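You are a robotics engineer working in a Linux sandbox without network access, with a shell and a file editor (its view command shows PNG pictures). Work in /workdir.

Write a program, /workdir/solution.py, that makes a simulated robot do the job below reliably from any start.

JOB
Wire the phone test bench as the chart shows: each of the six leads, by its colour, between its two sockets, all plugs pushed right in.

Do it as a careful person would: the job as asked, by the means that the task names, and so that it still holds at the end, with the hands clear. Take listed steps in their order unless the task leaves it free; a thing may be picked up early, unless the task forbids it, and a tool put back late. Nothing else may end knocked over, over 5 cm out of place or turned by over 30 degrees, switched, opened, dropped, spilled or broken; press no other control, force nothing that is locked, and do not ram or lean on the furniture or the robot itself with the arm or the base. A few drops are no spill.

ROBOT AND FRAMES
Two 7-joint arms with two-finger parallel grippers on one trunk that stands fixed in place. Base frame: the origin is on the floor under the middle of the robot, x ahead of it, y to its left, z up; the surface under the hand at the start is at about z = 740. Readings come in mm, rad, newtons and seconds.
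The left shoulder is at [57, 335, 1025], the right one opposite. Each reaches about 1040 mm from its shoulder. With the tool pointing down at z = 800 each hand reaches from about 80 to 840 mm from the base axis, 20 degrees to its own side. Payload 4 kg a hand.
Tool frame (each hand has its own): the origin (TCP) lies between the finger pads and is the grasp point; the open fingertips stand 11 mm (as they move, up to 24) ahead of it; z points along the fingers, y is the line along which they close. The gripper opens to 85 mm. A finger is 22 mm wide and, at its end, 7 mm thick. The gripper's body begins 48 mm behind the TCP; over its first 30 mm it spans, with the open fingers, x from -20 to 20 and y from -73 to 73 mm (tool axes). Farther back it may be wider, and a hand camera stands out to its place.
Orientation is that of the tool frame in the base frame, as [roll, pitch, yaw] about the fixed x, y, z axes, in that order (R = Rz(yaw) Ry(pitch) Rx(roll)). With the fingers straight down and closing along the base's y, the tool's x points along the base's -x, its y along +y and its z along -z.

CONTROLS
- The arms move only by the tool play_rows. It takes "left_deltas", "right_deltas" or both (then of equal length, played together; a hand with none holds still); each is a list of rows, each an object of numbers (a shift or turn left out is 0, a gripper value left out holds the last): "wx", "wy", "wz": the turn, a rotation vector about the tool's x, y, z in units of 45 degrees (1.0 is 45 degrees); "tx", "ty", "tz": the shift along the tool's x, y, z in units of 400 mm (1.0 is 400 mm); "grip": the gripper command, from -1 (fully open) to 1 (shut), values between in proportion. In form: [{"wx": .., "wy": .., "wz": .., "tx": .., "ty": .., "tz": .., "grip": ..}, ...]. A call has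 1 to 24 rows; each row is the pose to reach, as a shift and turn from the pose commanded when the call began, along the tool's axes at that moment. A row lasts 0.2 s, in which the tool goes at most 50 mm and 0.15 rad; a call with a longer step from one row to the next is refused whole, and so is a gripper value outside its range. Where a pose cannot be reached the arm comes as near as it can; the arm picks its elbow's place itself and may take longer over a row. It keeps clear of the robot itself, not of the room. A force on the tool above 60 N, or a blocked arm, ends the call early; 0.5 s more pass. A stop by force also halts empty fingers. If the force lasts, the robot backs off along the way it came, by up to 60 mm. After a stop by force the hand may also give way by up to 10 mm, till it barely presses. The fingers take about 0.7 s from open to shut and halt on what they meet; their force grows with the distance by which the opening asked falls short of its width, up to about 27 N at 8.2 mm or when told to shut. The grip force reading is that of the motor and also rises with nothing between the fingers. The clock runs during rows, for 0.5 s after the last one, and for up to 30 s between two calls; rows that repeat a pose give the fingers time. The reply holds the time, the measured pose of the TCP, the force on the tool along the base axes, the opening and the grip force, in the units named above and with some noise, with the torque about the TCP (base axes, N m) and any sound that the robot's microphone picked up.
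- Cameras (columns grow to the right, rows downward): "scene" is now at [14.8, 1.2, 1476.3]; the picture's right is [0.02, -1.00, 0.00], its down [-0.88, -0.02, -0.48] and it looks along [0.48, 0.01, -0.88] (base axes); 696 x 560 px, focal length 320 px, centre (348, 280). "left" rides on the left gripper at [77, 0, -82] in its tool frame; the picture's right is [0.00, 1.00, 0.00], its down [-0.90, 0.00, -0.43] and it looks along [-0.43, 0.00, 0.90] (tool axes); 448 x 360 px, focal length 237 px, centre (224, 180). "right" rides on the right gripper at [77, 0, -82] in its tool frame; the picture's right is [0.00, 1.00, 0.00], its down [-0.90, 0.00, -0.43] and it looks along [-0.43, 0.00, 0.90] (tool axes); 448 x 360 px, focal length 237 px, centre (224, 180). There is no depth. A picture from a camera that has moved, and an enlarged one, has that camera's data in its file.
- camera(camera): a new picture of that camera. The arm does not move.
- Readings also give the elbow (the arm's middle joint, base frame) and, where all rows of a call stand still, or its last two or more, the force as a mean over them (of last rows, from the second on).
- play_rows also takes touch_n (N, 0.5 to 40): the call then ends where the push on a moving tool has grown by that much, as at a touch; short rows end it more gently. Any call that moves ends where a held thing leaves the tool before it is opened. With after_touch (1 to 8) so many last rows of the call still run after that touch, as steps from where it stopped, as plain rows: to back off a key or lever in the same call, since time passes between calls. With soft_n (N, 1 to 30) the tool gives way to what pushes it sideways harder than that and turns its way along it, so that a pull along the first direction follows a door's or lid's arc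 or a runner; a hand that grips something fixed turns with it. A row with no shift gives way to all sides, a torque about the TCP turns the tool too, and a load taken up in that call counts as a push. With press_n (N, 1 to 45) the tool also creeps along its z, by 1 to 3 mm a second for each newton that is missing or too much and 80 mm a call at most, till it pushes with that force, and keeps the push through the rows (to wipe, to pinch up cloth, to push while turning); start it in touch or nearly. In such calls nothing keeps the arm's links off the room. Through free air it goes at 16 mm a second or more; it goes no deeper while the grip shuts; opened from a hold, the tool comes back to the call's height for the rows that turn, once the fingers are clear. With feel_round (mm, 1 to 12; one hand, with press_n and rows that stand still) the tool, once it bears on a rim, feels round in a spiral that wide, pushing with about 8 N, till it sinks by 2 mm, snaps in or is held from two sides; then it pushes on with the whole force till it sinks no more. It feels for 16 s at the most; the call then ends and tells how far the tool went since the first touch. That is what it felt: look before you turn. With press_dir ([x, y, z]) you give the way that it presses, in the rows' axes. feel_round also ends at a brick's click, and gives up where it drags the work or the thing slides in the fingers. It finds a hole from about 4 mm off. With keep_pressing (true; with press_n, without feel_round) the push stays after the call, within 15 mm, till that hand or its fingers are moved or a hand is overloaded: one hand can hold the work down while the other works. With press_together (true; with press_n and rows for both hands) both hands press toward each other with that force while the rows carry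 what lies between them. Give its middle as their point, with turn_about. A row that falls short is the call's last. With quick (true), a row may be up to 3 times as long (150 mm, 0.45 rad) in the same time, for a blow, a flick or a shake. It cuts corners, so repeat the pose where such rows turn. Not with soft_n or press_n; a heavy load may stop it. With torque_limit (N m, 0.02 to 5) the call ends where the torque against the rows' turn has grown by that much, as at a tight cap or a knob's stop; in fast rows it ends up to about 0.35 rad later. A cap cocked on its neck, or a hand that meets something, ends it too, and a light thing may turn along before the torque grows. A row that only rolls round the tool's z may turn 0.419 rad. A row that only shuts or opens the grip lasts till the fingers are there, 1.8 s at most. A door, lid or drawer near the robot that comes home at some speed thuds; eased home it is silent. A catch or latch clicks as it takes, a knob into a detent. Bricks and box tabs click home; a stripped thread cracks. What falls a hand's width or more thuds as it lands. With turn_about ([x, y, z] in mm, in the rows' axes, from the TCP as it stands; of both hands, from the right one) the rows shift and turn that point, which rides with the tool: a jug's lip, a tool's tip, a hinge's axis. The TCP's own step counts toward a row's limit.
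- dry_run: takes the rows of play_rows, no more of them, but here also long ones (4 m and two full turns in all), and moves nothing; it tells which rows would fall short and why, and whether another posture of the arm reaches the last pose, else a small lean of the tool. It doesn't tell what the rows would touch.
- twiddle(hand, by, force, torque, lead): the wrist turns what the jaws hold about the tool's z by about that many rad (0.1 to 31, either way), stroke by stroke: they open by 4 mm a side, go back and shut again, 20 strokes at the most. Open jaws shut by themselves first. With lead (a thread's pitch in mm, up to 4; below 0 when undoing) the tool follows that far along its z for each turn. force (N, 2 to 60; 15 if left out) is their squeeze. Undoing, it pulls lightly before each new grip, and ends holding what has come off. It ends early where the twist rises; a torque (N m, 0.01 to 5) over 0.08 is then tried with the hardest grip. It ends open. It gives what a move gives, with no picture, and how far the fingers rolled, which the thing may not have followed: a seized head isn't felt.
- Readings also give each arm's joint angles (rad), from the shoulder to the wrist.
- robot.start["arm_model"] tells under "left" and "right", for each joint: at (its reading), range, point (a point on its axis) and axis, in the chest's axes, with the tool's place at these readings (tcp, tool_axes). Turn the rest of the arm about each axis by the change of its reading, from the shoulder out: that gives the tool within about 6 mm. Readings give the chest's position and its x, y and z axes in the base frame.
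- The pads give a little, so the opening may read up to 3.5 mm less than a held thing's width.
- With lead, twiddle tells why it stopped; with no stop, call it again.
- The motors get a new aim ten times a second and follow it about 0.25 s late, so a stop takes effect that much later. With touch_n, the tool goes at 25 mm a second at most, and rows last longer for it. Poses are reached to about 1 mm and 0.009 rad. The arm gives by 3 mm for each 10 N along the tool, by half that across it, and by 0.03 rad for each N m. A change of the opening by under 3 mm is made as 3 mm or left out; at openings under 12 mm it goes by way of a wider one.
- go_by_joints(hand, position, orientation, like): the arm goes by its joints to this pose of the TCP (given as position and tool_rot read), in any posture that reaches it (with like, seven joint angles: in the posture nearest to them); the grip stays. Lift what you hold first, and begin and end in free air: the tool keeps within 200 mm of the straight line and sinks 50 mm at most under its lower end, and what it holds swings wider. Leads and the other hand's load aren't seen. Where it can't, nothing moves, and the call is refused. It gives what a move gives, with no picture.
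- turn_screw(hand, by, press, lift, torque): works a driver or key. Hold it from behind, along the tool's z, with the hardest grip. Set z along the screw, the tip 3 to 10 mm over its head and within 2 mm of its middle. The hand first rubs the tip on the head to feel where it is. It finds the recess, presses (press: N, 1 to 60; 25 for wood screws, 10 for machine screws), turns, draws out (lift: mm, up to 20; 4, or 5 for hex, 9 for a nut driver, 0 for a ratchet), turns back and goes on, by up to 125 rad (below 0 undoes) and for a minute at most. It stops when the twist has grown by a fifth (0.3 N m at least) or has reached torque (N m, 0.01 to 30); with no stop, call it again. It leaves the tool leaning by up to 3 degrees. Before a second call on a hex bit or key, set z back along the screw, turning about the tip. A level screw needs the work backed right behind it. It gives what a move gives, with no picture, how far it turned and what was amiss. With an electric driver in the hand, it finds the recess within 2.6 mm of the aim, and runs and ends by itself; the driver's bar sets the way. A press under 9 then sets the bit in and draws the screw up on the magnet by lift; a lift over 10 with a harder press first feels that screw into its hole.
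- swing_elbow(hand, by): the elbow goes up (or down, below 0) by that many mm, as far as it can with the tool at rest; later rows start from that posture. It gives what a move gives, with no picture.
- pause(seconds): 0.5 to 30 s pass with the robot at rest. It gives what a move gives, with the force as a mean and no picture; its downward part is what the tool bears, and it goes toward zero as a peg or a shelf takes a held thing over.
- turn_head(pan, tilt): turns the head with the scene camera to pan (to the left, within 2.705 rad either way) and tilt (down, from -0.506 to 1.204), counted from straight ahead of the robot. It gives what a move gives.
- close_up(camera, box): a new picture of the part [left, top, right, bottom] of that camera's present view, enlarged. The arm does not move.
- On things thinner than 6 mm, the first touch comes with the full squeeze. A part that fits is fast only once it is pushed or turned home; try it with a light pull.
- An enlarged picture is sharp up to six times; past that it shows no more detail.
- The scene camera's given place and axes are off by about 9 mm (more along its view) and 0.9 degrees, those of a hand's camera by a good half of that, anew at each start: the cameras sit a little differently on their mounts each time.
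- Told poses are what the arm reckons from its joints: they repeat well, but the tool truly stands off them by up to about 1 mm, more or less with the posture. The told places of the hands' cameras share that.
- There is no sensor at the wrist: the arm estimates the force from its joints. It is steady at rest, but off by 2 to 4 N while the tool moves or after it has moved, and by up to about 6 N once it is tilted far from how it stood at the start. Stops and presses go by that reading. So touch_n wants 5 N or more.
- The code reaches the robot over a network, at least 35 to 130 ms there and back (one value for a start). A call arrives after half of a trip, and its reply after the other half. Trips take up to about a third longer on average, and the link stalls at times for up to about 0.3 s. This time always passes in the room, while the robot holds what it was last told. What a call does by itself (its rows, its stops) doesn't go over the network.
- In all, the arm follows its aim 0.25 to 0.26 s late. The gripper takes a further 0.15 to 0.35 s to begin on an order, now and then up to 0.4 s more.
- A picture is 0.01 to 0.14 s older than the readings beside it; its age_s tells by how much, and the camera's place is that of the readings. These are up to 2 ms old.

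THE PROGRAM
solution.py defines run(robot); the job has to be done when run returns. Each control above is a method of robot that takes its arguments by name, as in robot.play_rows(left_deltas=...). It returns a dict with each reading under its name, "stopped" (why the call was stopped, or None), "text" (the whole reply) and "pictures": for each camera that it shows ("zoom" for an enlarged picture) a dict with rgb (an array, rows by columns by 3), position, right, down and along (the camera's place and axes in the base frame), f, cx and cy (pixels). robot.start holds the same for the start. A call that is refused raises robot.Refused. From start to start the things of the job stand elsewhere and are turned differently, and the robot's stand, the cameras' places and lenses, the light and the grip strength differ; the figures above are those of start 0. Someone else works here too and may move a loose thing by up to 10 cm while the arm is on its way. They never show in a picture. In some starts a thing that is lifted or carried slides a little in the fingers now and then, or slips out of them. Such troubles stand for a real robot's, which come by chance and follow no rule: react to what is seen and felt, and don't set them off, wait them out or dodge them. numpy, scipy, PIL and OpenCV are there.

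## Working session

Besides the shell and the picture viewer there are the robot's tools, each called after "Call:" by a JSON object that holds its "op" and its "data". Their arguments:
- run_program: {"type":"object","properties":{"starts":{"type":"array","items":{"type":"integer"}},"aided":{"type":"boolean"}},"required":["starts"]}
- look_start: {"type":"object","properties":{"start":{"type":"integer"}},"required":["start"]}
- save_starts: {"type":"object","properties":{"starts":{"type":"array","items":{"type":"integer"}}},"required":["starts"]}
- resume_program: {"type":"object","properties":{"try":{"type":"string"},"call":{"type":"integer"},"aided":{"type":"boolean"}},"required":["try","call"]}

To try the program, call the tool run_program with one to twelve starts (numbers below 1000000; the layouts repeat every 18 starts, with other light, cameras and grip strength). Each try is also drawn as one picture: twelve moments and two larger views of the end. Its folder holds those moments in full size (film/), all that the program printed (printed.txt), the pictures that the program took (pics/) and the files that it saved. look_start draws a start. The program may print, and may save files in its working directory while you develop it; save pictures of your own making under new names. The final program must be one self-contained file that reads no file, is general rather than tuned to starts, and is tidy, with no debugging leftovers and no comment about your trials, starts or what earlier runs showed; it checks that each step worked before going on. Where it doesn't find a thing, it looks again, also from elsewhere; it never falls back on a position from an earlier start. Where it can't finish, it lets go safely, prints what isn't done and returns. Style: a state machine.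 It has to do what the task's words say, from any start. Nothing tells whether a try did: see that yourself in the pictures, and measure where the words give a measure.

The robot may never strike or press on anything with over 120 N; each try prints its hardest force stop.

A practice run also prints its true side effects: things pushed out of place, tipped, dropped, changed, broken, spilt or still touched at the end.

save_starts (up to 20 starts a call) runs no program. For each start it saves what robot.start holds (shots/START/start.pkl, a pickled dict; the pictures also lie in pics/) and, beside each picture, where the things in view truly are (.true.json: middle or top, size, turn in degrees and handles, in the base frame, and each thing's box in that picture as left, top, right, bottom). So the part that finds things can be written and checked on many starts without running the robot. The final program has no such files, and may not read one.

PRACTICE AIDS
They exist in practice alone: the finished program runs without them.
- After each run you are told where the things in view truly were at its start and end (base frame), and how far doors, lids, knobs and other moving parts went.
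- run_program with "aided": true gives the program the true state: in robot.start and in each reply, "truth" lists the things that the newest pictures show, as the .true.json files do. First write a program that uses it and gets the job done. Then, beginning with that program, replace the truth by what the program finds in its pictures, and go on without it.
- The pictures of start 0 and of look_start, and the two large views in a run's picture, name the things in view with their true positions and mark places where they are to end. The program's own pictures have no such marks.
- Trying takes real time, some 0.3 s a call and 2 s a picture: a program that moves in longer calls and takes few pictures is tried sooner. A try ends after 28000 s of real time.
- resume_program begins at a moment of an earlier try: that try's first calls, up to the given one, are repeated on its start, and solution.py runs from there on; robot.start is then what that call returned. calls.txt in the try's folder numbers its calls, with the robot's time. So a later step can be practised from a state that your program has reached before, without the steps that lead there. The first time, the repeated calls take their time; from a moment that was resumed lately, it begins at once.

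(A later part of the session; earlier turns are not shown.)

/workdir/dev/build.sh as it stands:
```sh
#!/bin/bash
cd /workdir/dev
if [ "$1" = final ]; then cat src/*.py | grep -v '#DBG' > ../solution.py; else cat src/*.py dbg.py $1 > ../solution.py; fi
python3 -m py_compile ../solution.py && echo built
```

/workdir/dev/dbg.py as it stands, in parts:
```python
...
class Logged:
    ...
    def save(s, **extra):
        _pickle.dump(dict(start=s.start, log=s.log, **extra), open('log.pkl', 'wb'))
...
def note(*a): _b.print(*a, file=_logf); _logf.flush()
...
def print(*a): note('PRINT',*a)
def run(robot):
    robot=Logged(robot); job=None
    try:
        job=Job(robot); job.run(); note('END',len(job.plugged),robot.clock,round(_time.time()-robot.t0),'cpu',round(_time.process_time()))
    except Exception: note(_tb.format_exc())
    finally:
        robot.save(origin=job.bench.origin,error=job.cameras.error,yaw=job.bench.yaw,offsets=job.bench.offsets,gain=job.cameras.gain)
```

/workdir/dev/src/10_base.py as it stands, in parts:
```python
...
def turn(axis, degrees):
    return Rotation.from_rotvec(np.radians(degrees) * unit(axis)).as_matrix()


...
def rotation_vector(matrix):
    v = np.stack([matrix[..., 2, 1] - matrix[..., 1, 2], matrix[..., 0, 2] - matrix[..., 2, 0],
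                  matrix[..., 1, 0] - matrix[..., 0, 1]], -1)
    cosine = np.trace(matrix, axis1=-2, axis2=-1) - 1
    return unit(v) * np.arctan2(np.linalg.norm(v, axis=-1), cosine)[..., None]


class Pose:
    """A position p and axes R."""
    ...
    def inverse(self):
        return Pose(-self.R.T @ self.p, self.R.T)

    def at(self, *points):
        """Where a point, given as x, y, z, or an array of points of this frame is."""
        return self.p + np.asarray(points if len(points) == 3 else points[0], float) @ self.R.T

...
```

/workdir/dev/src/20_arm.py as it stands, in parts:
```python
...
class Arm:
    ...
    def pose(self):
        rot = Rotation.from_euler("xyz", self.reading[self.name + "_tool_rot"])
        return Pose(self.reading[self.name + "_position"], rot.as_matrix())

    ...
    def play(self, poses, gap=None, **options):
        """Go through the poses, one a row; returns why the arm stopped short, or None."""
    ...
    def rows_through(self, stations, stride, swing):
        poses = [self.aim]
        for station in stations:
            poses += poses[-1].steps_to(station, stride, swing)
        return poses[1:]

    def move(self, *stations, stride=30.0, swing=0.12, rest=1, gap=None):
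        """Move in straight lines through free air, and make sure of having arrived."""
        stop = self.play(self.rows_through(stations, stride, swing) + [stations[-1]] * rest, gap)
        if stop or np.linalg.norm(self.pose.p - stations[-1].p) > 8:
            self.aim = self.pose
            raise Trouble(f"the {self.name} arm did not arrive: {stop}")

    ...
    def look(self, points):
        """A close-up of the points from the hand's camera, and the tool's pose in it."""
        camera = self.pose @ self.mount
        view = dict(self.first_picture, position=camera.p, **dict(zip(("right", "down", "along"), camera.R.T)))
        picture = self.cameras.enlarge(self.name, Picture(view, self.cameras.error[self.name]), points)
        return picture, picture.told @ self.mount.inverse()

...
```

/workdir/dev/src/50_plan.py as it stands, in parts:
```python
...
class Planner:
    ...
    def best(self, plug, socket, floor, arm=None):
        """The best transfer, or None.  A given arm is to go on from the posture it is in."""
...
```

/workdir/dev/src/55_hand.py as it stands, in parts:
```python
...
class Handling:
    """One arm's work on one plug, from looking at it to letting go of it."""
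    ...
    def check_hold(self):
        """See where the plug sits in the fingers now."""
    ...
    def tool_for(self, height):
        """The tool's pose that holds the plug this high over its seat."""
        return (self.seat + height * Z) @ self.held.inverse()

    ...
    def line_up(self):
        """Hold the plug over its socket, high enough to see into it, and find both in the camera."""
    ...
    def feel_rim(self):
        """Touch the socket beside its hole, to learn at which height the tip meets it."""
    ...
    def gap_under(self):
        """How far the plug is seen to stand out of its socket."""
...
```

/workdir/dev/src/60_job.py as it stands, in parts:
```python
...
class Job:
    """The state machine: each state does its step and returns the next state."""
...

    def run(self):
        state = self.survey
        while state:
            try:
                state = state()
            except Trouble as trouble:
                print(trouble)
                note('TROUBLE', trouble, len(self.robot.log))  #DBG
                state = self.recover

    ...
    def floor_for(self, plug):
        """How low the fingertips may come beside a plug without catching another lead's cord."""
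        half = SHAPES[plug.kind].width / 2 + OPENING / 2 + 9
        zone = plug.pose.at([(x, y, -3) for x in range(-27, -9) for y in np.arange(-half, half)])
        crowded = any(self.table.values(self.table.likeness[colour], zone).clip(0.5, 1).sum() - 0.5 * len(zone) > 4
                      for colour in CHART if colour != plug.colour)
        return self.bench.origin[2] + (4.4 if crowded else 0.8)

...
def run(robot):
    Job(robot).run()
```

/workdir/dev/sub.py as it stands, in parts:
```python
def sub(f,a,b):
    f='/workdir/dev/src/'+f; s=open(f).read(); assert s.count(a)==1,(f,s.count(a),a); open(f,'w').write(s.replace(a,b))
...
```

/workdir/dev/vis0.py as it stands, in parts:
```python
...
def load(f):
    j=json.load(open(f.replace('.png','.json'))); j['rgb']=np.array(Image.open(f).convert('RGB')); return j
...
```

```bash
cd /workdir/dev; cat sub.py; cat > res.py <<'E'
# appended to a dev build: continue from the state of an earlier try (found by the clock of robot.start)
import glob as _glob, re as _re
def restore(robot, run):
    L=_pickle.load(open(f'/workdir/runs/{run}/log.pkl','rb')); now=robot.start
    chain=[L]
    while chain[-1].get('parent'): chain.append(_pickle.load(open(f"/workdir/runs/{chain[-1]['parent']}/log.pkl",'rb')))
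    n=int(np.argmin([abs(r['clock']-now['clock']) if isinstance(r,dict) and 'clock' in r else 1e9 for _,_,r in L['log']]))
    robot.start=L['start']; robot.parent=run; job=Job(robot)
    job.cameras.error=L['error']; job.cameras.gain=L['gain']; job.bench.origin=L['origin']; job.bench.yaw=L['yaw']; job.bench.offsets=L['offsets']
    for a in job.arms: a.reading=now; a.aim=a.pose
    log=chain[-1]['log']; first=[i for i,(nm,k,r) in enumerate(log) if nm=='camera' and k['camera']=='scene'][1]
    class R:
        i=first
        def __getattr__(s,name):
            def call(**k):
                r=log[R.i][2]; R.i+=1
                return dict(r,pictures={c:dict(p,rgb=cv2.imdecode(p['rgb'],cv2.IMREAD_UNCHANGED)) for c,p in r['pictures'].items()})
            return call
    job.cameras.robot=R(); job.table.look(); job.cameras.robot=robot
    note('RESUMED',run,n)
    return job
def run(robot):
    robot=Logged(robot); job=None
    try:
        job=restore(robot,RUN); setup(job); job.run(job.inspect); note('END',len(job.plugged),robot.clock,round(_time.time()-robot.t0),'cpu',round(_time.process_time()))
    except Exception: note(_tb.format_exc())
    finally:
        robot.save(origin=job.bench.origin,error=job.cameras.error,yaw=job.bench.yaw,offsets=job.bench.offsets,gain=job.cameras.gain,parent=RUN)
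E
python3 - <<'E'
from sub import *
sub('src/60_job.py','''    def run(self):
        state = self.survey
''','''    def run(self, state):
''')
sub('src/60_job.py','''    Job(robot).run()''','''    job = Job(robot)
    job.run(job.survey)''')
sub('dbg.py','job.run();','job.run(job.survey);')
E
sed -n 278,292p ../runs/014_start13/calls.txt; cat > e7.py <<'E'
RUN='014_start13'
def setup(job):
    job.plugged={'phone plus','meter out','meter in','supply usb','tester in'}
def choose(self):
    if self.handling: return None
    plug=[p for p in self.plugs['blue'] if p.kind=='usb_c'][0]
    self.handling=Handling(self.planner.best(plug,'phone usb',self.floor_for(plug)),self.planner,self.table); return self.pick
Job.choose=choose
def insert(self):
    h=self.handling; arm=h.arm; pin=h.shape.pin
    h.line_up(); h.feel_rim(); middle=h.seat
    def state(tag): note(tag,(middle.inverse()@arm.pose@h.held).at(pin,0,0),np.degrees(rotation_vector(middle.R.T@(arm.pose@h.held).R)),arm.force,np.array(arm.reading[arm.name+'_wrist_torque']))
    for along,across in ((0,0),(1.4,0.3)):
      for yaw in (0,3,-3,6,-6):
        h.seat=Pose(middle.at(0,across,along),turn(Z,yaw)@middle.R)
        arm.move(h.tool_for(pin+2.5),stride=4,rest=2); state(f'free {along} {across} {yaw}')
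        for d in (2,4,6.5):
            arm.move(h.tool_for(pin-d),stride=1.5,rest=2); state(f'   {d}')
        arm.move(h.tool_for(pin+2.5),stride=3,rest=0)
    h.seat=Pose(middle.at(0,0.3,1.4),middle.R); arm.move(h.tool_for(pin+2.5),stride=4)
    for d in (4,6.5,8,10,12,14,16):
        arm.play(arm.rows_through([h.tool_for(pin-d)],1.5,0.1)+[h.tool_for(pin-d)]*2); state(f'   {d}')
    h.check_hold(); h.gap_under()
    return None
Job.insert=insert
E
cat res.py e7.py > /tmp/e.py; ./build.sh /tmp/e.py
```

```text
def sub(f,a,b):
    f='/workdir/dev/src/'+f; s=open(f).read(); assert s.count(a)==1,(f,s.count(a),a); open(f,'w').write(s.replace(a,b))
def between(f,a,z,b):
    f='/workdir/dev/src/'+f; s=open(f).read(); i=s.index(a); j=s.index(z,i+1) if z else len(s); open(f,'w').write(s[:i]+b+s[j:])
278 430.2 s play_rows
279 432.3 s play_rows
280 432.4 s close_up
281 433.7 s play_rows
282 435.9 s play_rows
283 436.1 s close_up
284 440.4 s play_rows
285 442.3 s go_by_joints
286 448.0 s go_by_joints
287 448.2 s camera
288 448.3 s close_up
289 448.5 s close_up
290 448.7 s close_up
291 459.4 s go_by_joints
292 461.1 s go_by_joints
builtTraceback (most recent call last):
  File "<stdin>", line 2, in <module>
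  File "/workdir/dev/sub.py", line 2, in sub
    f='/workdir/dev/src/'+f; s=open(f).read(); assert s.count(a)==1,(f,s.count(a),a); open(f,'w').write(s.replace(a,b))
                               ~~~~^^^
FileNotFoundError: [Errno 2] No such file or directory: '/workdir/dev/src/src/60_job.py'
```

```bash
cd /workdir/dev; python3 - <<'E'
from sub import *
sub('60_job.py','''    def run(self):
        state = self.survey
''','''    def run(self, state):
''')
sub('60_job.py','''    Job(robot).run()''','''    job = Job(robot)
    job.run(job.survey)''')
sub('../dbg.py','job.run();','job.run(job.survey);')
E
cat res.py e7.py > /tmp/e.py; ./build.sh /tmp/e.py
```

```text
built
```

Call:
{"op": "resume_program", "data": {"try": "014_start13", "call": 286}}

```text
start 13: the program ran to its end; ended at 574 s after 87 calls; force stops 0; side effects: tb blue lead b is still touched; picture: runs/015_start13/film.png
truly, at the start (base frame, mm): black lead middle [512.0, -23.0, 742.0]; black plug middle [526.0, 296.0, 745.0], turned -3.0 degrees; black plug middle [494.0, -342.0, 745.0], turned 177.0 degrees; green lead middle [543.0, 223.0, 743.0]; green plug middle [554.0, 372.0, 745.0], turned -4.0 degrees; green plug middle [531.0, 74.0, 745.0], turned 176.0 degrees; white lead middle [532.0, -230.0, 742.0]; white plug middle [546.0, -38.0, 744.0], turned -4.0 degrees; white plug middle [516.0, -421.0, 744.0], turned 176.0 degrees; red lead middle [636.0, 239.0, 743.0]; red plug middle [655.0, 397.0, 745.0], turned -6.0 degrees; red plug middle [616.0, 80.0, 745.0], turned 177.0 degrees; blue lead middle [591.0, -179.0, 742.0]; blue plug middle [598.0, -2.0, 744.0], turned -2.0 degrees; blue plug middle [582.0, -354.0, 744.0], turned 178.0 degrees; yellow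 lead middle [632.0, 17.0, 744.0]
truly, at the end (base frame, mm): black lead middle [512.0, -23.0, 742.0]; black plug middle [526.0, 296.0, 745.0], turned -3.0 degrees; black plug middle [494.0, -342.0, 745.0], turned 177.0 degrees; green lead middle [543.0, 223.0, 743.0]; green plug middle [554.0, 372.0, 745.0], turned -4.0 degrees; green plug middle [531.0, 74.0, 745.0], turned 176.0 degrees; white lead middle [743.0, 4.0, 875.0]; white plug middle [710.0, 128.0, 817.0], turned 90.0 degrees; white plug middle [711.0, -94.0, 790.0], turned 90.0 degrees; red lead middle [702.0, 141.0, 815.0]; red plug middle [656.0, 272.0, 748.0], turned 125.0 degrees; red plug middle [710.0, 39.0, 797.0], turned 91.0 degrees; blue lead middle [691.0, -201.0, 791.0]; blue plug middle [622.0, -55.0, 744.0], turned 28.0 degrees; blue plug middle [709.0, -319.0, 788.0], turned 90.0 degrees; yellow lead middle [748.0, -99.0, 860.0]
```

```bash
cd /workdir/dev; cat ../runs/015_start13/notes.txt
```

```text
RESUMED 014_start13 285
plugs {'red': [[-59.0, 282.0, 6.0, 120, 0.94]]}
  fine [-128.35 -372.75    4.73] [-0.01  0.01  1.  ] 0.88 moved [ 1.62 -2.1   0.28]
  grip 45 1.4 13.2 [ 0.67 -0.27 -0.  ] 0.97 None [ 4.61  0.   35.52]
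  hold [-1.13  0.48 -0.02 -0.01 -0.01  0.04] 0.61 13.2 [-2.4 -0.1  2.2]
  hold [ 0.04  0.92 -0.01 -0.1  -0.02 -0.22] 0.53 13.2 [0.4 1.2 2.9]
  socket [-0.08  0.01  0.  ] 0.93
  rim 0.75 [-3.6  1.6  7.3]
free 0 0 0 [-2.05  0.18  0.17] [ 0.17 -0.1   0.02] [0.2 2.5 0.7] [-0.25  0.19 -0.32]
   2 [ 0.19  0.08 -0.33] [0.16 0.07 0.02] [-0.8  0.2  4.9] [-0.21  0.3  -0.18]
   4 [ 0.44  0.1  -0.3 ] [0.14 0.19 0.06] [-1.6  0.4  6.4] [-0.24  0.27 -0.2 ]
   6.5 [ 1.36 -0.05 -0.34] [ 0.13  0.42 -0.02] [-3.   1.2 11.2] [-0.27  0.32 -0.24]
free 0 0 3 [-2.85 -0.26 -0.08] [-3.05 -0.09  0.15] [0.1 1.1 3. ] [-0.14  0.49 -0.14]
   2 [ 0.18 -0.53 -0.38] [-2.93  0.08  0.14] [-0.5  0.9  4. ] [-0.09  0.19 -0.21]
   4 [ 0.54 -0.61 -0.45] [-3.01  0.19  0.06] [-0.6  2.2  6.5] [-0.22  0.33 -0.32]
   6.5 [ 1.26 -0.55 -0.38] [-2.98  0.42 -0.03] [-3.1  2.2 10.7] [-0.19  0.27 -0.33]
free 0 0 -3 [-2.55 -0.33  0.97] [ 3.03 -0.1   0.02] [1.4 2.  1.8] [-0.19  0.48 -0.31]
   2 [ 0.39 -0.17 -0.33] [ 3.06  0.07 -0.06] [-1.3  1.8  6.6] [-0.17  0.42 -0.3 ]
   4 [ 0.69 -0.07 -0.23] [ 3.06  0.07 -0.06] [-2.3  2.3  7.9] [-0.2   0.36 -0.33]
   6.5 [ 1.1  -0.26 -0.27] [ 3.06  0.3  -0.06] [-3.4  2.5 11.1] [-0.22  0.35 -0.34]
free 0 0 6 [-2.64 -0.21  0.46] [-6.   -0.11 -0.22] [1.3 3.4 1.6] [-0.45  0.51 -0.37]
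   2 [ 0.29 -0.34 -0.54] [-5.98  0.06 -0.27] [-0.9  1.3  5.3] [-0.28  0.41 -0.19]
   4 [ 0.95 -0.38 -0.4 ] [-5.95  0.17 -0.36] [-1.8  2.   8.1] [-0.37  0.45 -0.24]
   6.5 [ 1.11 -0.39 -0.47] [-5.95  0.28 -0.36] [-2.7  2.  10.3] [-0.37  0.47 -0.24]
free 0 0 -6 [-2.45 -0.52 -0.09] [ 5.72 -0.1   0.01] [-0.4  1.7  1.3] [-0.15  0.26 -0.25]
   2 [ 0.49 -0.19  0.33] [ 6.15  0.08 -0.06] [-1.3  1.4  4.5] [-0.17  0.17 -0.2 ]
   4 [ 0.84 -0.14  0.27] [ 6.27  0.19 -0.05] [-2.3  1.4  6.8] [-0.16  0.19 -0.2 ]
   6.5 [ 1.36 -0.13  0.13] [ 6.27  0.42 -0.04] [-3.8  1.6 11.2] [-0.16  0.18 -0.21]
free 1.4 0.3 0 [-2.85  0.22  1.78] [ 0.34 -0.1   0.15] [0.2 0.7 1.7] [-0.09  0.35 -0.01]
   2 [0.24 0.45 0.49] [-0.12  0.19  0.15] [1.4 1.8 6.2] [-0.23  0.38 -0.23]
   4 [0.7  0.37 0.52] [-0.2   0.3   0.06] [0.6 2.1 7. ] [-0.26  0.25 -0.22]
   6.5 [1.33 0.16 0.52] [-0.14  0.47  0.02] [-0.8  2.1 10.3] [-0.25  0.23 -0.23]
free 1.4 0.3 3 [-2.64 -0.36  1.83] [-3.17 -0.11 -0.27] [-0.5 -1.   1.7] [0.02 0.31 0.03]
   2 [ 0.47 -0.26  0.8 ] [-3.1   0.12 -0.31] [0.2 1.  6.3] [-0.03  0.52 -0.11]
   4 [ 0.85 -0.31  0.97] [-3.14  0.18 -0.35] [-0.7  0.9  7.3] [-0.03  0.41 -0.09]
   6.5 [ 1.26 -0.07  0.83] [-3.02  0.41 -0.36] [-2.2  1.1 10.3] [-0.03  0.37 -0.09]
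free 1.4 0.3 -3 [-2.34 -0.5   1.36] [ 2.86 -0.1  -0.15] [1.  1.1 1.8] [-0.09  0.4  -0.16]
   2 [ 0.31 -0.01  0.99] [ 2.94  0.02 -0.06] [-0.3  0.9  4. ] [-0.18  0.14 -0.07]
   4 [0.89 0.05 1.16] [ 2.98  0.08 -0.14] [-0.6  1.5  6.2] [-0.24  0.21 -0.13]
   6.5 [ 1.3  -0.07  1.02] [ 3.01  0.31 -0.22] [-2.2  1.6  8.9] [-0.24  0.11 -0.14]
free 1.4 0.3 6 [-2.24 -0.3   1.56] [-6.22 -0.11 -0.22] [0.3 0.9 2.4] [-0.13  0.49 -0.19]
   2 [ 0.29 -0.37  0.96] [-6.11  0.06 -0.23] [0.9 0.8 5. ] [-0.03  0.48 -0.14]
   4 [ 0.95 -0.31  1.  ] [-6.15  0.17 -0.28] [-0.5  0.5  6. ] [ 0.02  0.3  -0.09]
   6.5 [ 1.06 -0.3   0.96] [-6.09  0.4  -0.29] [-1.9  0.6  9.2] [ 0.03  0.3  -0.1 ]
free 1.4 0.3 -6 [-2.2  -0.08  1.79] [ 5.91 -0.21 -0.04] [-0.2  0.1  1.1] [-0.12  0.25  0.01]
   2 [0.43 0.21 1.28] [ 5.86 -0.04 -0.02] [-1.1  1.1  6.2] [-0.08  0.36 -0.05]
   4 [1.09 0.1  1.31] [ 5.86  0.08 -0.06] [-1.9  1.1  8.2] [-0.1   0.37 -0.06]
   6.5 [1.5  0.23 1.18] [ 5.92  0.31 -0.05] [-3.2  1.1 11.1] [-0.09  0.35 -0.08]
   4 [0.78 0.11 1.27] [0.05 0.07 0.15] [-0.6  2.3  7.1] [-0.36  0.37 -0.25]
   6.5 [1.3  0.11 1.23] [0.05 0.3  0.15] [-1.8  2.6 10.2] [-0.4   0.33 -0.28]
   8 [2.65 0.01 1.16] [0.05 0.42 0.14] [-2.8  2.6 12. ] [-0.4   0.28 -0.28]
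   10 [2.79 0.02 1.16] [ 0.06  0.59 -0.02] [-3.8  2.5 13.4] [-0.38  0.21 -0.24]
   12 [3.35 0.2  1.09] [ 0.08  0.7  -0.06] [-5.3  2.8 16.4] [-0.42  0.19 -0.29]
   14 [6.89 0.31 1.06] [ 0.05  0.59 -0.02] [-2.6  2.3 13.8] [-0.33  0.33 -0.34]
   16 [6.95 0.3  0.99] [ 0.08  0.7  -0.06] [-4.2  2.4 16.9] [-0.31  0.29 -0.33]
  hold [-0.12  0.12 -0.01 -0.03 -0.01 -0.09] 0.52 12.7 [-4.2  2.4 16.9]
  seated [ 0.43 -0.18] 0.41 [(np.float64(-0.4), 0.41), (np.float64(1.5), 0.4), (np.float64(4.4), 0.39), (np.float64(5.8), 0.37), (np.float64(8.0), 0.35)]
END 5 574.1 183 cpu 4
```

```bash
cd /workdir/dev; ep(){ awk -v pat="$2" -v n="${3:-1}" '/^==/{on=0} $0~pat{c++; if(c==n) on=1} on' ../runs/$1/notes.txt | grep -v "^plugs" | cut -c1-150; }; ep 014_start10 "== red meter"; ep 014_start10 "== green earth"; ep 014_start13 "== black phone" 2;  ep 014_start16 "== yellow phone" | tail -12; ep 014_start7 "== black supply" | tail -12
```

```text
== red meter in left 45 1.2 [-114.29   77.59    5.5 ] -105 floor 4.4 call 51 97.6
  fine [-112.97   77.06    6.73] [ 0.   -0.05  1.  ] 0.81 moved [ 1.32 -0.53  1.23]
  grip 45 1.2 11.1 [-1.49 -0.87 -0.  ] 0.98 None [ 5.66  0.   33.4 ]
  hold [-0.86 -1.01  0.01  0.03 -0.01  0.05] 0.58 10.7 [-0.3 -1.7  2.2]
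  hold [ 0.24 -0.17 -0.   -0.1  -0.   -0.19] 0.44 10.7 [-1.5  1.  -0.9]
  socket [ 0.57 -0.96  0.  ] 0.95
  rim 0.11 [0.5 2.  6.3]
  poke 0 0.0 4.0 [-0.    0.58 -0.74] [-1.8  2.5  7.8]
  poke 1.4 0.0 4.0 [-0.2   0.67  1.06] [-3.2  2.3  7.2]
  poke -1.4 0.0 4.0 [ 0.5   0.44 -2.44] [-3.4  2.2  7.3]
  poke -1.4 0.0 6.5 [ 0.64  0.75 -3.47] [-2.6  2.  10.5]
  poke 2.8 0.0 4.0 [ 0.42 -0.02  2.2 ] [-2.9  3.9  6.6]
  poke 2.8 0.0 6.5 [0.34 0.63 0.83] [-2.9  4.2  8.7]
  poke -2.8 0.0 4.0 [ 0.8   0.12 -3.44] [-0.5  2.4  5.6]
  poke -2.8 0.0 6.5 [ 1.06  0.32 -4.53] [-1.3  2.3  8.6]
  poke 0.7 0.9 4.0 [0.54 1.18 0.64] [-1.9  4.   4.1]
  poke 0.7 0.9 6.5 [ 0.94  1.58 -0.67] [-2.6  3.  10.7]
  poke 0.7 -0.9 4.0 [ 1.24 -0.32  0.24] [-2.4  2.9  5.9]
  poke 0.7 -0.9 6.5 [ 1.08 -0.02 -0.38] [-2.6  2.3  8.8]
  poke -0.7 0.9 4.0 [ 0.94  1.26 -1.16] [-3.8  3.4  5.2]
  poke -0.7 0.9 6.5 [ 1.26  1.58 -1.83] [-3.5  3.9  8.3]
  poke -0.7 -0.9 4.0 [ 1.24 -0.82 -0.86] [-2.8  3.   5.7]
  poke -0.7 -0.9 6.5 [ 1.16 -0.42 -1.73] [-3.   2.9  8.2]
  poke 2.1 0.9 4.0 [1.48 1.18 1.93] [-1.1  2.3  6.4]
  poke 2.1 0.9 6.5 [1.5  1.52 1.26] [-1.7  2.6 10.7]
  poke 2.1 -0.9 4.0 [ 1.58 -0.62  1.83] [-3.   1.6  6.5]
  poke 2.1 -0.9 6.5 [ 1.8  -0.12  1.16] [-2.5  2.5  9.4]
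  push 1.0 [-11.98   0.25  -4.27] [ 1.5  2.5 16.3]
  push -0.5 [-11.62   0.53  -4.53] [ 0.3  2.1 16.7]
  push -2.0 [-11.03   0.6   -4.85] [ 1.8  1.5 19.4]
  push -3.5 [-10.87   0.7   -4.81] [ 1.7  1.7 20.2]
  push -5.0 [-10.61   1.16  -5.36] [ 0.9  2.1 21.1]
  push -6.5 [-9.13  1.16 -6.39] [ 3.8  1.9 20.9]
  push -8.0 [-7.03  1.22 -7.39] [ 6.5  1.8 23.2]
  hold [ 0.3  -0.41  0.    0.02 -0.01  0.08] 0.42 10.7 [-0.9  1.5 -0.9]
  seated [ 1.04 -0.16] 0.16 [(np.float64(-1.0), 0.16), (np.float64(2.9), 0.07), (np.float64(3.6), 0.09), (np.float64(6.2), 0.09), (np.float64(8.5), 0.
  withdraw [-0.71  0.    0.71] None [-1.2  3.3  1.6]
== green earth point left 45 2.5 [-130.58  379.47    5.5 ] 175 floor 0.8 call 323 487.8
  fine [-132.43  380.87    5.46] [-0.23  0.03  0.97] 0.82 moved [-1.85  1.4  -0.04]
  grip 45 1.6 10.7 [1.52 0.36 0.  ] 0.83 None [ 6.21  0.   32.26]
  hold [ 0.02 -0.99 -0.02 -0.1   0.   -0.22] 0.56 10.7 [-1.1 -1.4  0.2]
  hold [ 0.09 -0.13 -0.02 -0.1  -0.01 -0.2 ] 0.5 10.7 [-2.1  2.8  1.6]
  socket [ 0.59 -0.77 -0.  ] 0.73
  rim 0.44 [-2.8  2.9  7.1]
  poke 0 0.0 4.0 [ 0.16 -0.45 -0.69] [-3.6  2.1  9.3]
  poke 1.4 0.0 4.0 [-0.   -0.15  0.89] [-3.9  2.7 10.1]
  poke -1.4 0.0 4.0 [ 0.4   0.05 -2.11] [-2.3  3.7  6.2]
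  poke -1.4 0.0 6.5 [ 0.64  0.14 -2.74] [-3.6  4.  11.3]
  poke 2.8 0.0 4.0 [ 0.48 -0.12  2.15] [-2.4  2.9  9. ]
  poke 2.8 0.0 6.5 [ 0.54 -0.02  1.87] [-3.8  3.5 12.2]
  poke -2.8 0.0 4.0 [ 3.04 -0.15 -3.72] [0.2 4.3 4.7]
  poke -2.8 0.0 6.5 [ 3.4  -0.15 -3.71] [-1.5  4.1  8.8]
  push 1.0 [-10.63   0.03  -2.03] [-0.6  0.2 19.2]
  push -0.5 [-10.42   0.06  -2.46] [-0.3  0.5 21. ]
  push -2.0 [-10.06   0.09  -3.01] [-0.5  1.5 21.5]
  push -3.5 [-9.7  -0.01 -3.37] [-1.4  1.9 21.6]
  push -5.0 [-9.46  0.03 -3.65] [-1.3  2.  23. ]
  hold [-0.79  0.03 -0.02 -0.18 -0.01 -0.28] 0.54 10.7 [4.  4.2 1.2]
  seated [-0.5   0.05] 0.12 [(np.float64(0.5), 0.12), (np.float64(2.1), 0.1), (np.float64(4.3), 0.09), (np.float64(5.4), 0.11), (np.float64(8.0), 0.08
  withdraw [-0.38  0.    0.92] None [-1.5  1.2  0. ]
== black phone minus right 45 1.4 [-218.9  -352.12    5.5 ] -95 floor 0.8 call 697 1110.8
  fine [-216.9  -355.06    3.48] [-0.12 -0.02  0.99] 0.46 moved [ 2.01 -2.94 -2.02]
  grip 45 1.4 11.1 [0.64 0.91 0.  ] 0.88 None [ 5.  -0.  34.2]
  hold [-0.8   0.56 -0.    0.11  0.01  0.16] 0.41 11.1 [-1.9  0.5  1. ]
  hold [ 0.01  0.5   0.01 -0.1  -0.   -0.22] 0.28 11.1 [-1.2  2.1  2. ]
  socket [-0.09 -0.39 -0.  ] 0.96
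  rim 0.73 [-3.1  1.2  7.9]
  poke 0 0.0 4.0 [-0.24  0.18 -1.28] [-0.9  1.6  7.7]
  poke 1.4 0.0 4.0 [-0.2  -0.13  0.6 ] [-3.   0.7  8.2]
  poke -1.4 0.0 4.0 [-0.   -0.12 -1.9 ] [-1.8  1.2  8.5]
  poke 2.8 0.0 4.0 [-0.12 -0.23  1.77] [-2.5  0.   7.8]
  poke -2.8 0.0 4.0 [ 3.2   0.18 -4.08] [2.  2.  4.4]
  poke -2.8 0.0 6.5 [ 3.86  0.08 -3.97] [-0.7  1.7  7.5]
  push 1.0 [-9.1  -0.21  0.22] [-4.9 -1.2 13. ]
  push -0.5 [-8.88 -0.18  0.31] [-4.2 -0.7 14. ]
  push -2.0 [-8.71 -0.18  0.28] [-7.3 -1.1 17.5]
  push -3.5 [-8.65 -0.08  0.13] [-8.1 -1.  18.9]
  push -5.0 [-8.49  0.02 -0.02] [-8.8 -1.  20.2]
  push -6.5 [-8.39  0.02 -0.06] [-8.4 -1.2 22.4]
  hold [-0.19 -0.56  0.    0.11  0.01  0.14] 0.51 10.8 [0.  2.  2.2]
  seated [-5.95 -0.64] 0.65 [(np.float64(0.2), 0.47), (np.float64(2.0), 0.46), (np.float64(3.8), 0.51), (np.float64(5.9), 0.65), (np.float64(6.9), 0.6
  withdraw [-0.71 -0.    0.71] None [0.9 1.9 2.4]
  push -0.5 [-5.68 -0.24  0.01] [-1.2  1.5 11.3]
  push -2.0 [-4.98  0.13  0.19] [-1.6  2.1 12.6]
  push -3.5 [-4.7   0.07  0.16] [-1.8  2.4 13.8]
  push -5.0 [-4.55  0.08 -0.03] [-2.3  3.1 15.2]
  push -6.5 [-4.41  0.11 -0.32] [-2.8  3.7 16.6]
  push -8.0 [-4.26  0.15 -0.45] [-3.3  4.5 17.8]
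  push -9.5 [-4.2   0.22 -0.58] [-3.8  5.2 19.4]
  push -11.0 [-3.97 -0.   -0.71] [-3.7  4.3 20.9]
  push -12.5 [-3.81  0.05 -0.98] [-4.8  6.5 22.9]
  hold [-0.2   0.   -0.01 -0.06 -0.01 -0.03] 0.51 10.8 [ 1.9 -2.9  3.4]
  seated [-4.26  0.08] 0.97 [(np.float64(-1.0), 0.74), (np.float64(2.0), 0.79), (np.float64(4.2), 0.96), (np.float64(4.3), 0.97), (np.float64(7.6), 0.
  withdraw [-0.51  0.61  0.6 ] None [ 1.  -0.4  0.3]
  push -3.5 [-4.7  -0.51 -0.05] [-1.4 -4.2  8.7]
  push -5.0 [-4.56 -0.84 -0.35] [-2.5 -5.6 11.6]
  push -6.5 [-4.5  -0.81 -0.35] [-3.  -4.7 12.5]
  push -8.0 [-4.34 -0.97 -0.48] [-4.2 -5.6 14.6]
  push -9.5 [-4.2  -1.11 -0.65] [-3.4 -5.2 15.8]
  push -11.0 [-4.   -1.21 -0.75] [-4.9 -6.5 17.4]
  push -12.5 [-3.99 -1.39 -0.84] [-4.7 -7.3 18.9]
  push -14.0 [-3.93 -1.39 -0.92] [-5.4 -7.7 20.4]
  push -15.5 [-3.59 -1.54 -0.99] [-6.2 -8.9 22. ]
  hold [-0.31 -0.01 -0.04 -0.02 -0.09 -0.07] 0.32 12.7 [-2.   1.9  3. ]
  seated [-4.47  1.51] 0.86 [(np.float64(-1.3), 0.63), (np.float64(2.5), 0.66), (np.float64(4.5), 0.86), (np.float64(4.5), 0.86), (np.float64(7.3), 0.
  withdraw [-0.71 -0.    0.71] None [-2.5  0.4  0.2]
```

```bash
cd /workdir/dev; cat > t16.py <<'E'
import glob,re,numpy as np
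rows=[]
for d in sorted(glob.glob('/workdir/runs/01[1-4]*')):
    try: txt=open(d+'/notes.txt').read()
    except: continue
    for ep in txt.split('== ')[1:]:
        L=ep.split('\n'); num=lambda l:list(map(float,re.findall(r'-?\d+\.?\d*',l)))
        f=[l for l in L if l.startswith('  fine')]; p=[i for i,l in enumerate(L) if l.startswith('  push')]
        if not f or not p: continue
        pk=[l for l in L if l.startswith('  poke')][-1]; v=num(f[0]); s=num([l for l in L if l.startswith('  socket')][0]); pu=num(L[p[0]]); last=num(L[p[-1]])
        rows.append((L[0].split()[0][:3],L[0].split()[3][0],v[2],v[3],v[6],num(pk)[5]+pu[3],num(pk)[4]+pu[2],-last[1],'floor 4' in L[0]))
for kind,cs in (('banana',('red','gre','yel','bla')),('usb',('whi','blu'))):
    R=[r for r in rows if r[0] in cs]; a=np.array([r[2:] for r in R],float)
    print(kind,len(R),'along mean',a[:,3].mean().round(2),a[:,3].std().round(2),'across',a[:,4].mean().round(2),a[:,4].std().round(2))
    A=np.column_stack([np.ones(len(a)),a[:,0]-np.median(a[:,0]),a[:,1]]); c=np.linalg.lstsq(A,a[:,3],rcond=None)[0]; print(' fit const,z,pitch',c.round(2),'resid',(a[:,3]-A@c).std().round(2))
    for r in sorted(R,key=lambda r:r[3]):
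        if abs(r[3])>0.03 or abs(r[5])>2 or r[7]>1.5: print('  ',r[:2],np.round(r[2:8],2),r[8])
E
python3 t16.py
```

```text
banana 82 along mean -1.21 1.12 across -1.41 2.73
 fit const,z,pitch [-1.2   0.    1.67] resid 1.09
   ('gre', 'l') [745.84  -0.84   0.76  -1.76  -8.42  -5.36] False
   ('gre', 'l') [ 7.4367e+02 -7.3000e-01  7.0000e-01 -2.4700e+00 -6.3800e+00 -5.6500e+00] False
   ('red', 'l') [ 7.4518e+02 -6.1000e-01  7.4000e-01 -1.8300e+00 -8.6000e+00 -5.9100e+00] False
   ('red', 'l') [ 7.4455e+02 -3.3000e-01  7.9000e-01 -1.5100e+00 -5.9600e+00 -5.5600e+00] False
   ('gre', 'l') [ 5.8  -0.3   0.78 -0.08 -0.73 -0.25] True
   ('gre', 'l') [ 4.82 -0.23  0.88 -0.32  0.28 -0.33] False
   ('gre', 'l') [ 5.46 -0.23  0.82 -5.74 -0.12  9.46] False
   ('gre', 'l') [ 4.95 -0.23  0.82 -1.79 -0.41 -0.26] False
   ('gre', 'l') [ 4.33 -0.22  0.75 -1.28  0.03  0.11] False
   ('red', 'l') [ 7.4418e+02 -2.1000e-01  8.3000e-01 -8.8000e-01 -6.4300e+00 -5.8600e+00] False
   ('bla', 'r') [ 7.4418e+02 -1.7000e-01  6.1000e-01 -8.3000e-01 -5.5600e+00 -5.2800e+00] False
   ('bla', 'r') [ 3.93 -0.16  0.47 -4.88 -0.17 10.1 ] False
   ('yel', 'r') [ 6.   -0.16  0.86  0.75  0.12 -0.47] True
   ('bla', 'l') [ 7.4454e+02 -1.3000e-01  6.1000e-01 -8.2000e-01 -6.2900e+00 -5.8800e+00] False
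   ('bla', 'r') [ 3.48 -0.12  0.46 -3.75 -0.13  8.39] False
   ('yel', 'r') [ 7.4484e+02 -1.0000e-01  8.0000e-01 -8.3000e-01 -5.7500e+00 -4.6000e+00] False
   ('gre', 'l') [ 7.4368e+02 -9.0000e-02  8.1000e-01 -1.6600e+00 -6.5600e+00 -5.5000e+00] False
   ('gre', 'l') [ 5.72 -0.07  0.89 -1.56  0.21 -0.1 ] False
   ('bla', 'r') [ 5.76 -0.04  0.63 -0.85 -0.24 -0.11] False
   ('yel', 'l') [ 4.53 -0.01  0.93 -0.12 -0.03  3.81] False
   ('yel', 'r') [ 5.08 -0.01  0.95 -2.54  0.07  0.16] False
   ('gre', 'l') [ 4.47 -0.01  0.89 -2.14  0.16 -0.42] False
   ('red', 'l') [ 5.08 -0.    0.87 -3.17  0.05 -0.11] False
   ('gre', 'l') [ 3.82  0.    0.93 -2.54  0.17 -0.33] True
   ('red', 'l') [ 4.72 -0.    0.9  -2.4  -0.21  0.01] False
   ('red', 'l') [ 6.73  0.    0.81 -3.11  0.13  7.03] True
   ('yel', 'r') [ 4.78  0.    0.9  -2.96  1.23 -0.12] False
   ('gre', 'l') [ 5.42 -0.    0.87 -2.21  0.37 -0.06] True
   ('bla', 'r') [ 5.83 -0.    0.67 -0.78 -0.85  3.59] False
   ('red', 'l') [ 7.4483e+02  2.2000e-01  7.8000e-01 -1.1300e+00 -6.2500e+00 -5.4100e+00] False
   ('yel', 'r') [ 7.4407e+02  2.5000e-01  8.1000e-01 -8.8000e-01 -6.7300e+00 -6.1900e+00] False
   ('yel', 'r') [ 7.4455e+02  3.3000e-01  8.2000e-01 -1.1200e+00 -5.9900e+00 -4.2300e+00] False
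usb 34 along mean -0.37 0.77 across -0.78 1.96
 fit const,z,pitch [-0.35  0.    3.26] resid 0.73
   ('whi', 'r') [ 7.4296e+02 -4.6000e-01  6.1000e-01 -1.2300e+00 -5.9400e+00 -4.1100e+00] False
   ('blu', 'r') [ 7.4428e+02 -2.5000e-01  6.2000e-01 -7.0000e-01 -6.5900e+00 -6.1000e+00] False
   ('whi', 'l') [ 4.69 -0.14  0.84 -0.43  0.31 -0.69] False
   ('whi', 'l') [ 6.28 -0.12  0.82 -0.27  0.71 -0.36] False
   ('blu', 'r') [ 4.69 -0.    0.7   2.5  -0.3   4.73] False
   ('whi', 'l') [ 7.4369e+02  3.0000e-02  7.8000e-01  2.1700e+00 -6.6500e+00 -5.6600e+00] False
```

```bash
cd /workdir/dev; python3 - <<'E'
import pickle,glob,re,collections
c=collections.Counter()
for d in sorted(glob.glob('/workdir/runs/014*')):
    L=pickle.load(open(d+'/log.pkl','rb'))
    for n,k,r in L['log']:
        if isinstance(r,dict):
            for key in r:
                if not key.startswith(('left_','right_','chest','head','clock','text','pictures','stopped')): c[key,str(r[key])[:60] if 'joints' not in key else '']+=1
            for l in r['text'].split('\n'):
                if re.search('sound|heard|click|thud',l): c[l[:80]]+=1
print(c.most_common(12))
import numpy as np
S=collections.defaultdict(list)
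for d in sorted(glob.glob('/workdir/runs/01[1-4]*')):
    for ep in open(d+'/notes.txt').read().split('== ')[1:]:
        L=ep.split('\n'); num=lambda l:list(map(float,re.findall(r'-?\d+\.?\d*',l)))
        pk=[num(l) for l in L if l.startswith('  poke')]; pu=[num(l) for l in L if l.startswith('  push')]
        if pk and pu and pk[-1][2]==6.5:
            k='usb_c' if 'phone usb' in L[0] else 'usb_a' if L[0][:3] in('whi','blu') else 'banana'
            S[k].append((pk[-2][3],pk[-1][3]))
for k,v in S.items(): print(k,sorted(v,key=lambda x:x[1]))
E
```

```text
[(("right joints allow a turn about the tool's z of", ''), 1259), (("left joints allow a turn about the tool's z of", ''), 1048), (('taken', ''), 82), (('heard', 'snap'), 51), ('heard: snap', 51), (('4.03 times; it has an f, cx and cy of its own', ''), 28), (('3.72 times; it has an f, cx and cy of its own', ''), 18), (('4.23 times; it has an f, cx and cy of its own', ''), 17), (('4.08 times; it has an f, cx and cy of its own', ''), 17), (('4.09 times; it has an f, cx and cy of its own', ''), 17), (('3.64 times; it has an f, cx and cy of its own', ''), 16), (('4.36 times; it has an f, cx and cy of its own', ''), 15)]
banana [(1.58, 1.8), (3.04, 3.4), (3.2, 3.86), (3.19, 4.34), (3.39, 4.35), (3.36, 4.46), (1.2, 4.46), (3.06, 4.46), (2.96, 4.48), (2.78, 4.48), (3.49, 4.49), (3.24, 4.5), (3.66, 4.54), (3.79, 4.54), (2.91, 4.58), (3.32, 4.58), (2.6, 4.58), (2.74, 4.6), (2.6, 4.64), (2.9, 4.66), (3.18, 4.68), (2.68, 4.7), (3.12, 4.7), (3.32, 4.72), (3.42, 4.72), (2.9, 4.74), (3.48, 4.74), (2.13, 4.75), (2.84, 4.78), (2.76, 4.8), (2.86, 4.8), (2.92, 4.8), (3.02, 4.82), (3.56, 4.82), (2.98, 4.88), (3.39, 4.89), (2.84, 4.92), (3.44, 5.0), (2.28, 5.02), (3.04, 5.05), (2.76, 5.2)]
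usb_a [(1.22, 1.7), (1.26, 1.86), (1.54, 2.0), (1.64, 2.02), (1.8, 2.05), (1.38, 2.08), (1.5, 2.11), (1.8, 2.16), (1.48, 2.19), (1.26, 2.26), (1.15, 2.35), (1.36, 2.36), (1.77, 2.41), (1.74, 2.45), (2.04, 2.48), (1.5, 2.55), (1.82, 2.55), (1.95, 2.55)]
usb_c [(0.62, 2.02)]
```

```bash
cd /workdir/dev; python3 - <<'E'
import pickle,glob,re,collections
for d in sorted(glob.glob('/workdir/runs/014*')):
    L=pickle.load(open(d+'/log.pkl','rb'))['log']
    eps=[(int(l.split()[-2]),l.split()[1][:3]+'.'+l.split()[2][:3]+l.split()[3][:3]) for l in open(d+'/notes.txt') if l.startswith('==')]
    out=[]
    for (a,n),(b,_) in zip(eps,eps[1:]+[(len(L),'')]):
        out.append(n+':'+','.join(f"{i-a}{r['heard'][0] if r['heard']!='snap' else ''}" for i,(nm,k,r) in enumerate(L) if a<=i<b and isinstance(r,dict) and r.get('heard')))
    print(d[-7:],' '.join(out))
print([ (n,r['taken']) for n,k,r in L if isinstance(r,dict) and 'taken' in r][:3])
E
```

```text
start10 red.metin: whi.tesin:30 whi.supusb:30 yel.phoplu:33 gre.supear:28 gre.earpoi: bla.phomin:34 bla.supmin:29 blu.tesout:29 blu.phousb: blu.phousb: blu.phousb:
start13 yel.phoplu:29 yel.metout:33 red.metin:30 whi.supusb:33 whi.tesin:33 blu.phousb: gre.supear:35 gre.earpoi:28 bla.phomin: blu.tesout:30 blu.phousb: blu.phousb: bla.phomin: bla.supmin:33
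start15 red.metin:28 whi.tesin:30 whi.supusb:31 blu.tesout:29 blu.phousb: blu.phousb:44 gre.supear:27 gre.earpoi:26 bla.phomin:31 bla.supmin:34
start16 red.metin:29 yel.metout:28 yel.phoplu: whi.supusb:30 whi.tesin:30 blu.tesout:28 gre.supear:27 gre.earpoi:26 bla.supmin:30 bla.phomin:27
_start7 red.metin:29 whi.supusb:32 whi.tesin:31 yel.phoplu:33 blu.tesout:29 blu.phousb: blu.phousb: gre.supear:34 gre.earpoi:27 bla.phomin:28 bla.supmin: blu.phousb:
_start8 red.metin:28 yel.phoplu:30 yel.metout:27 whi.supusb:30 whi.tesin:30 blu.tesout:29 gre.earpoi:26 gre.supear:26 bla.supmin:29 bla.phomin: bla.phomin: bla.phomin:
[('camera', ''), ('camera', ''), ('camera', '')]
```

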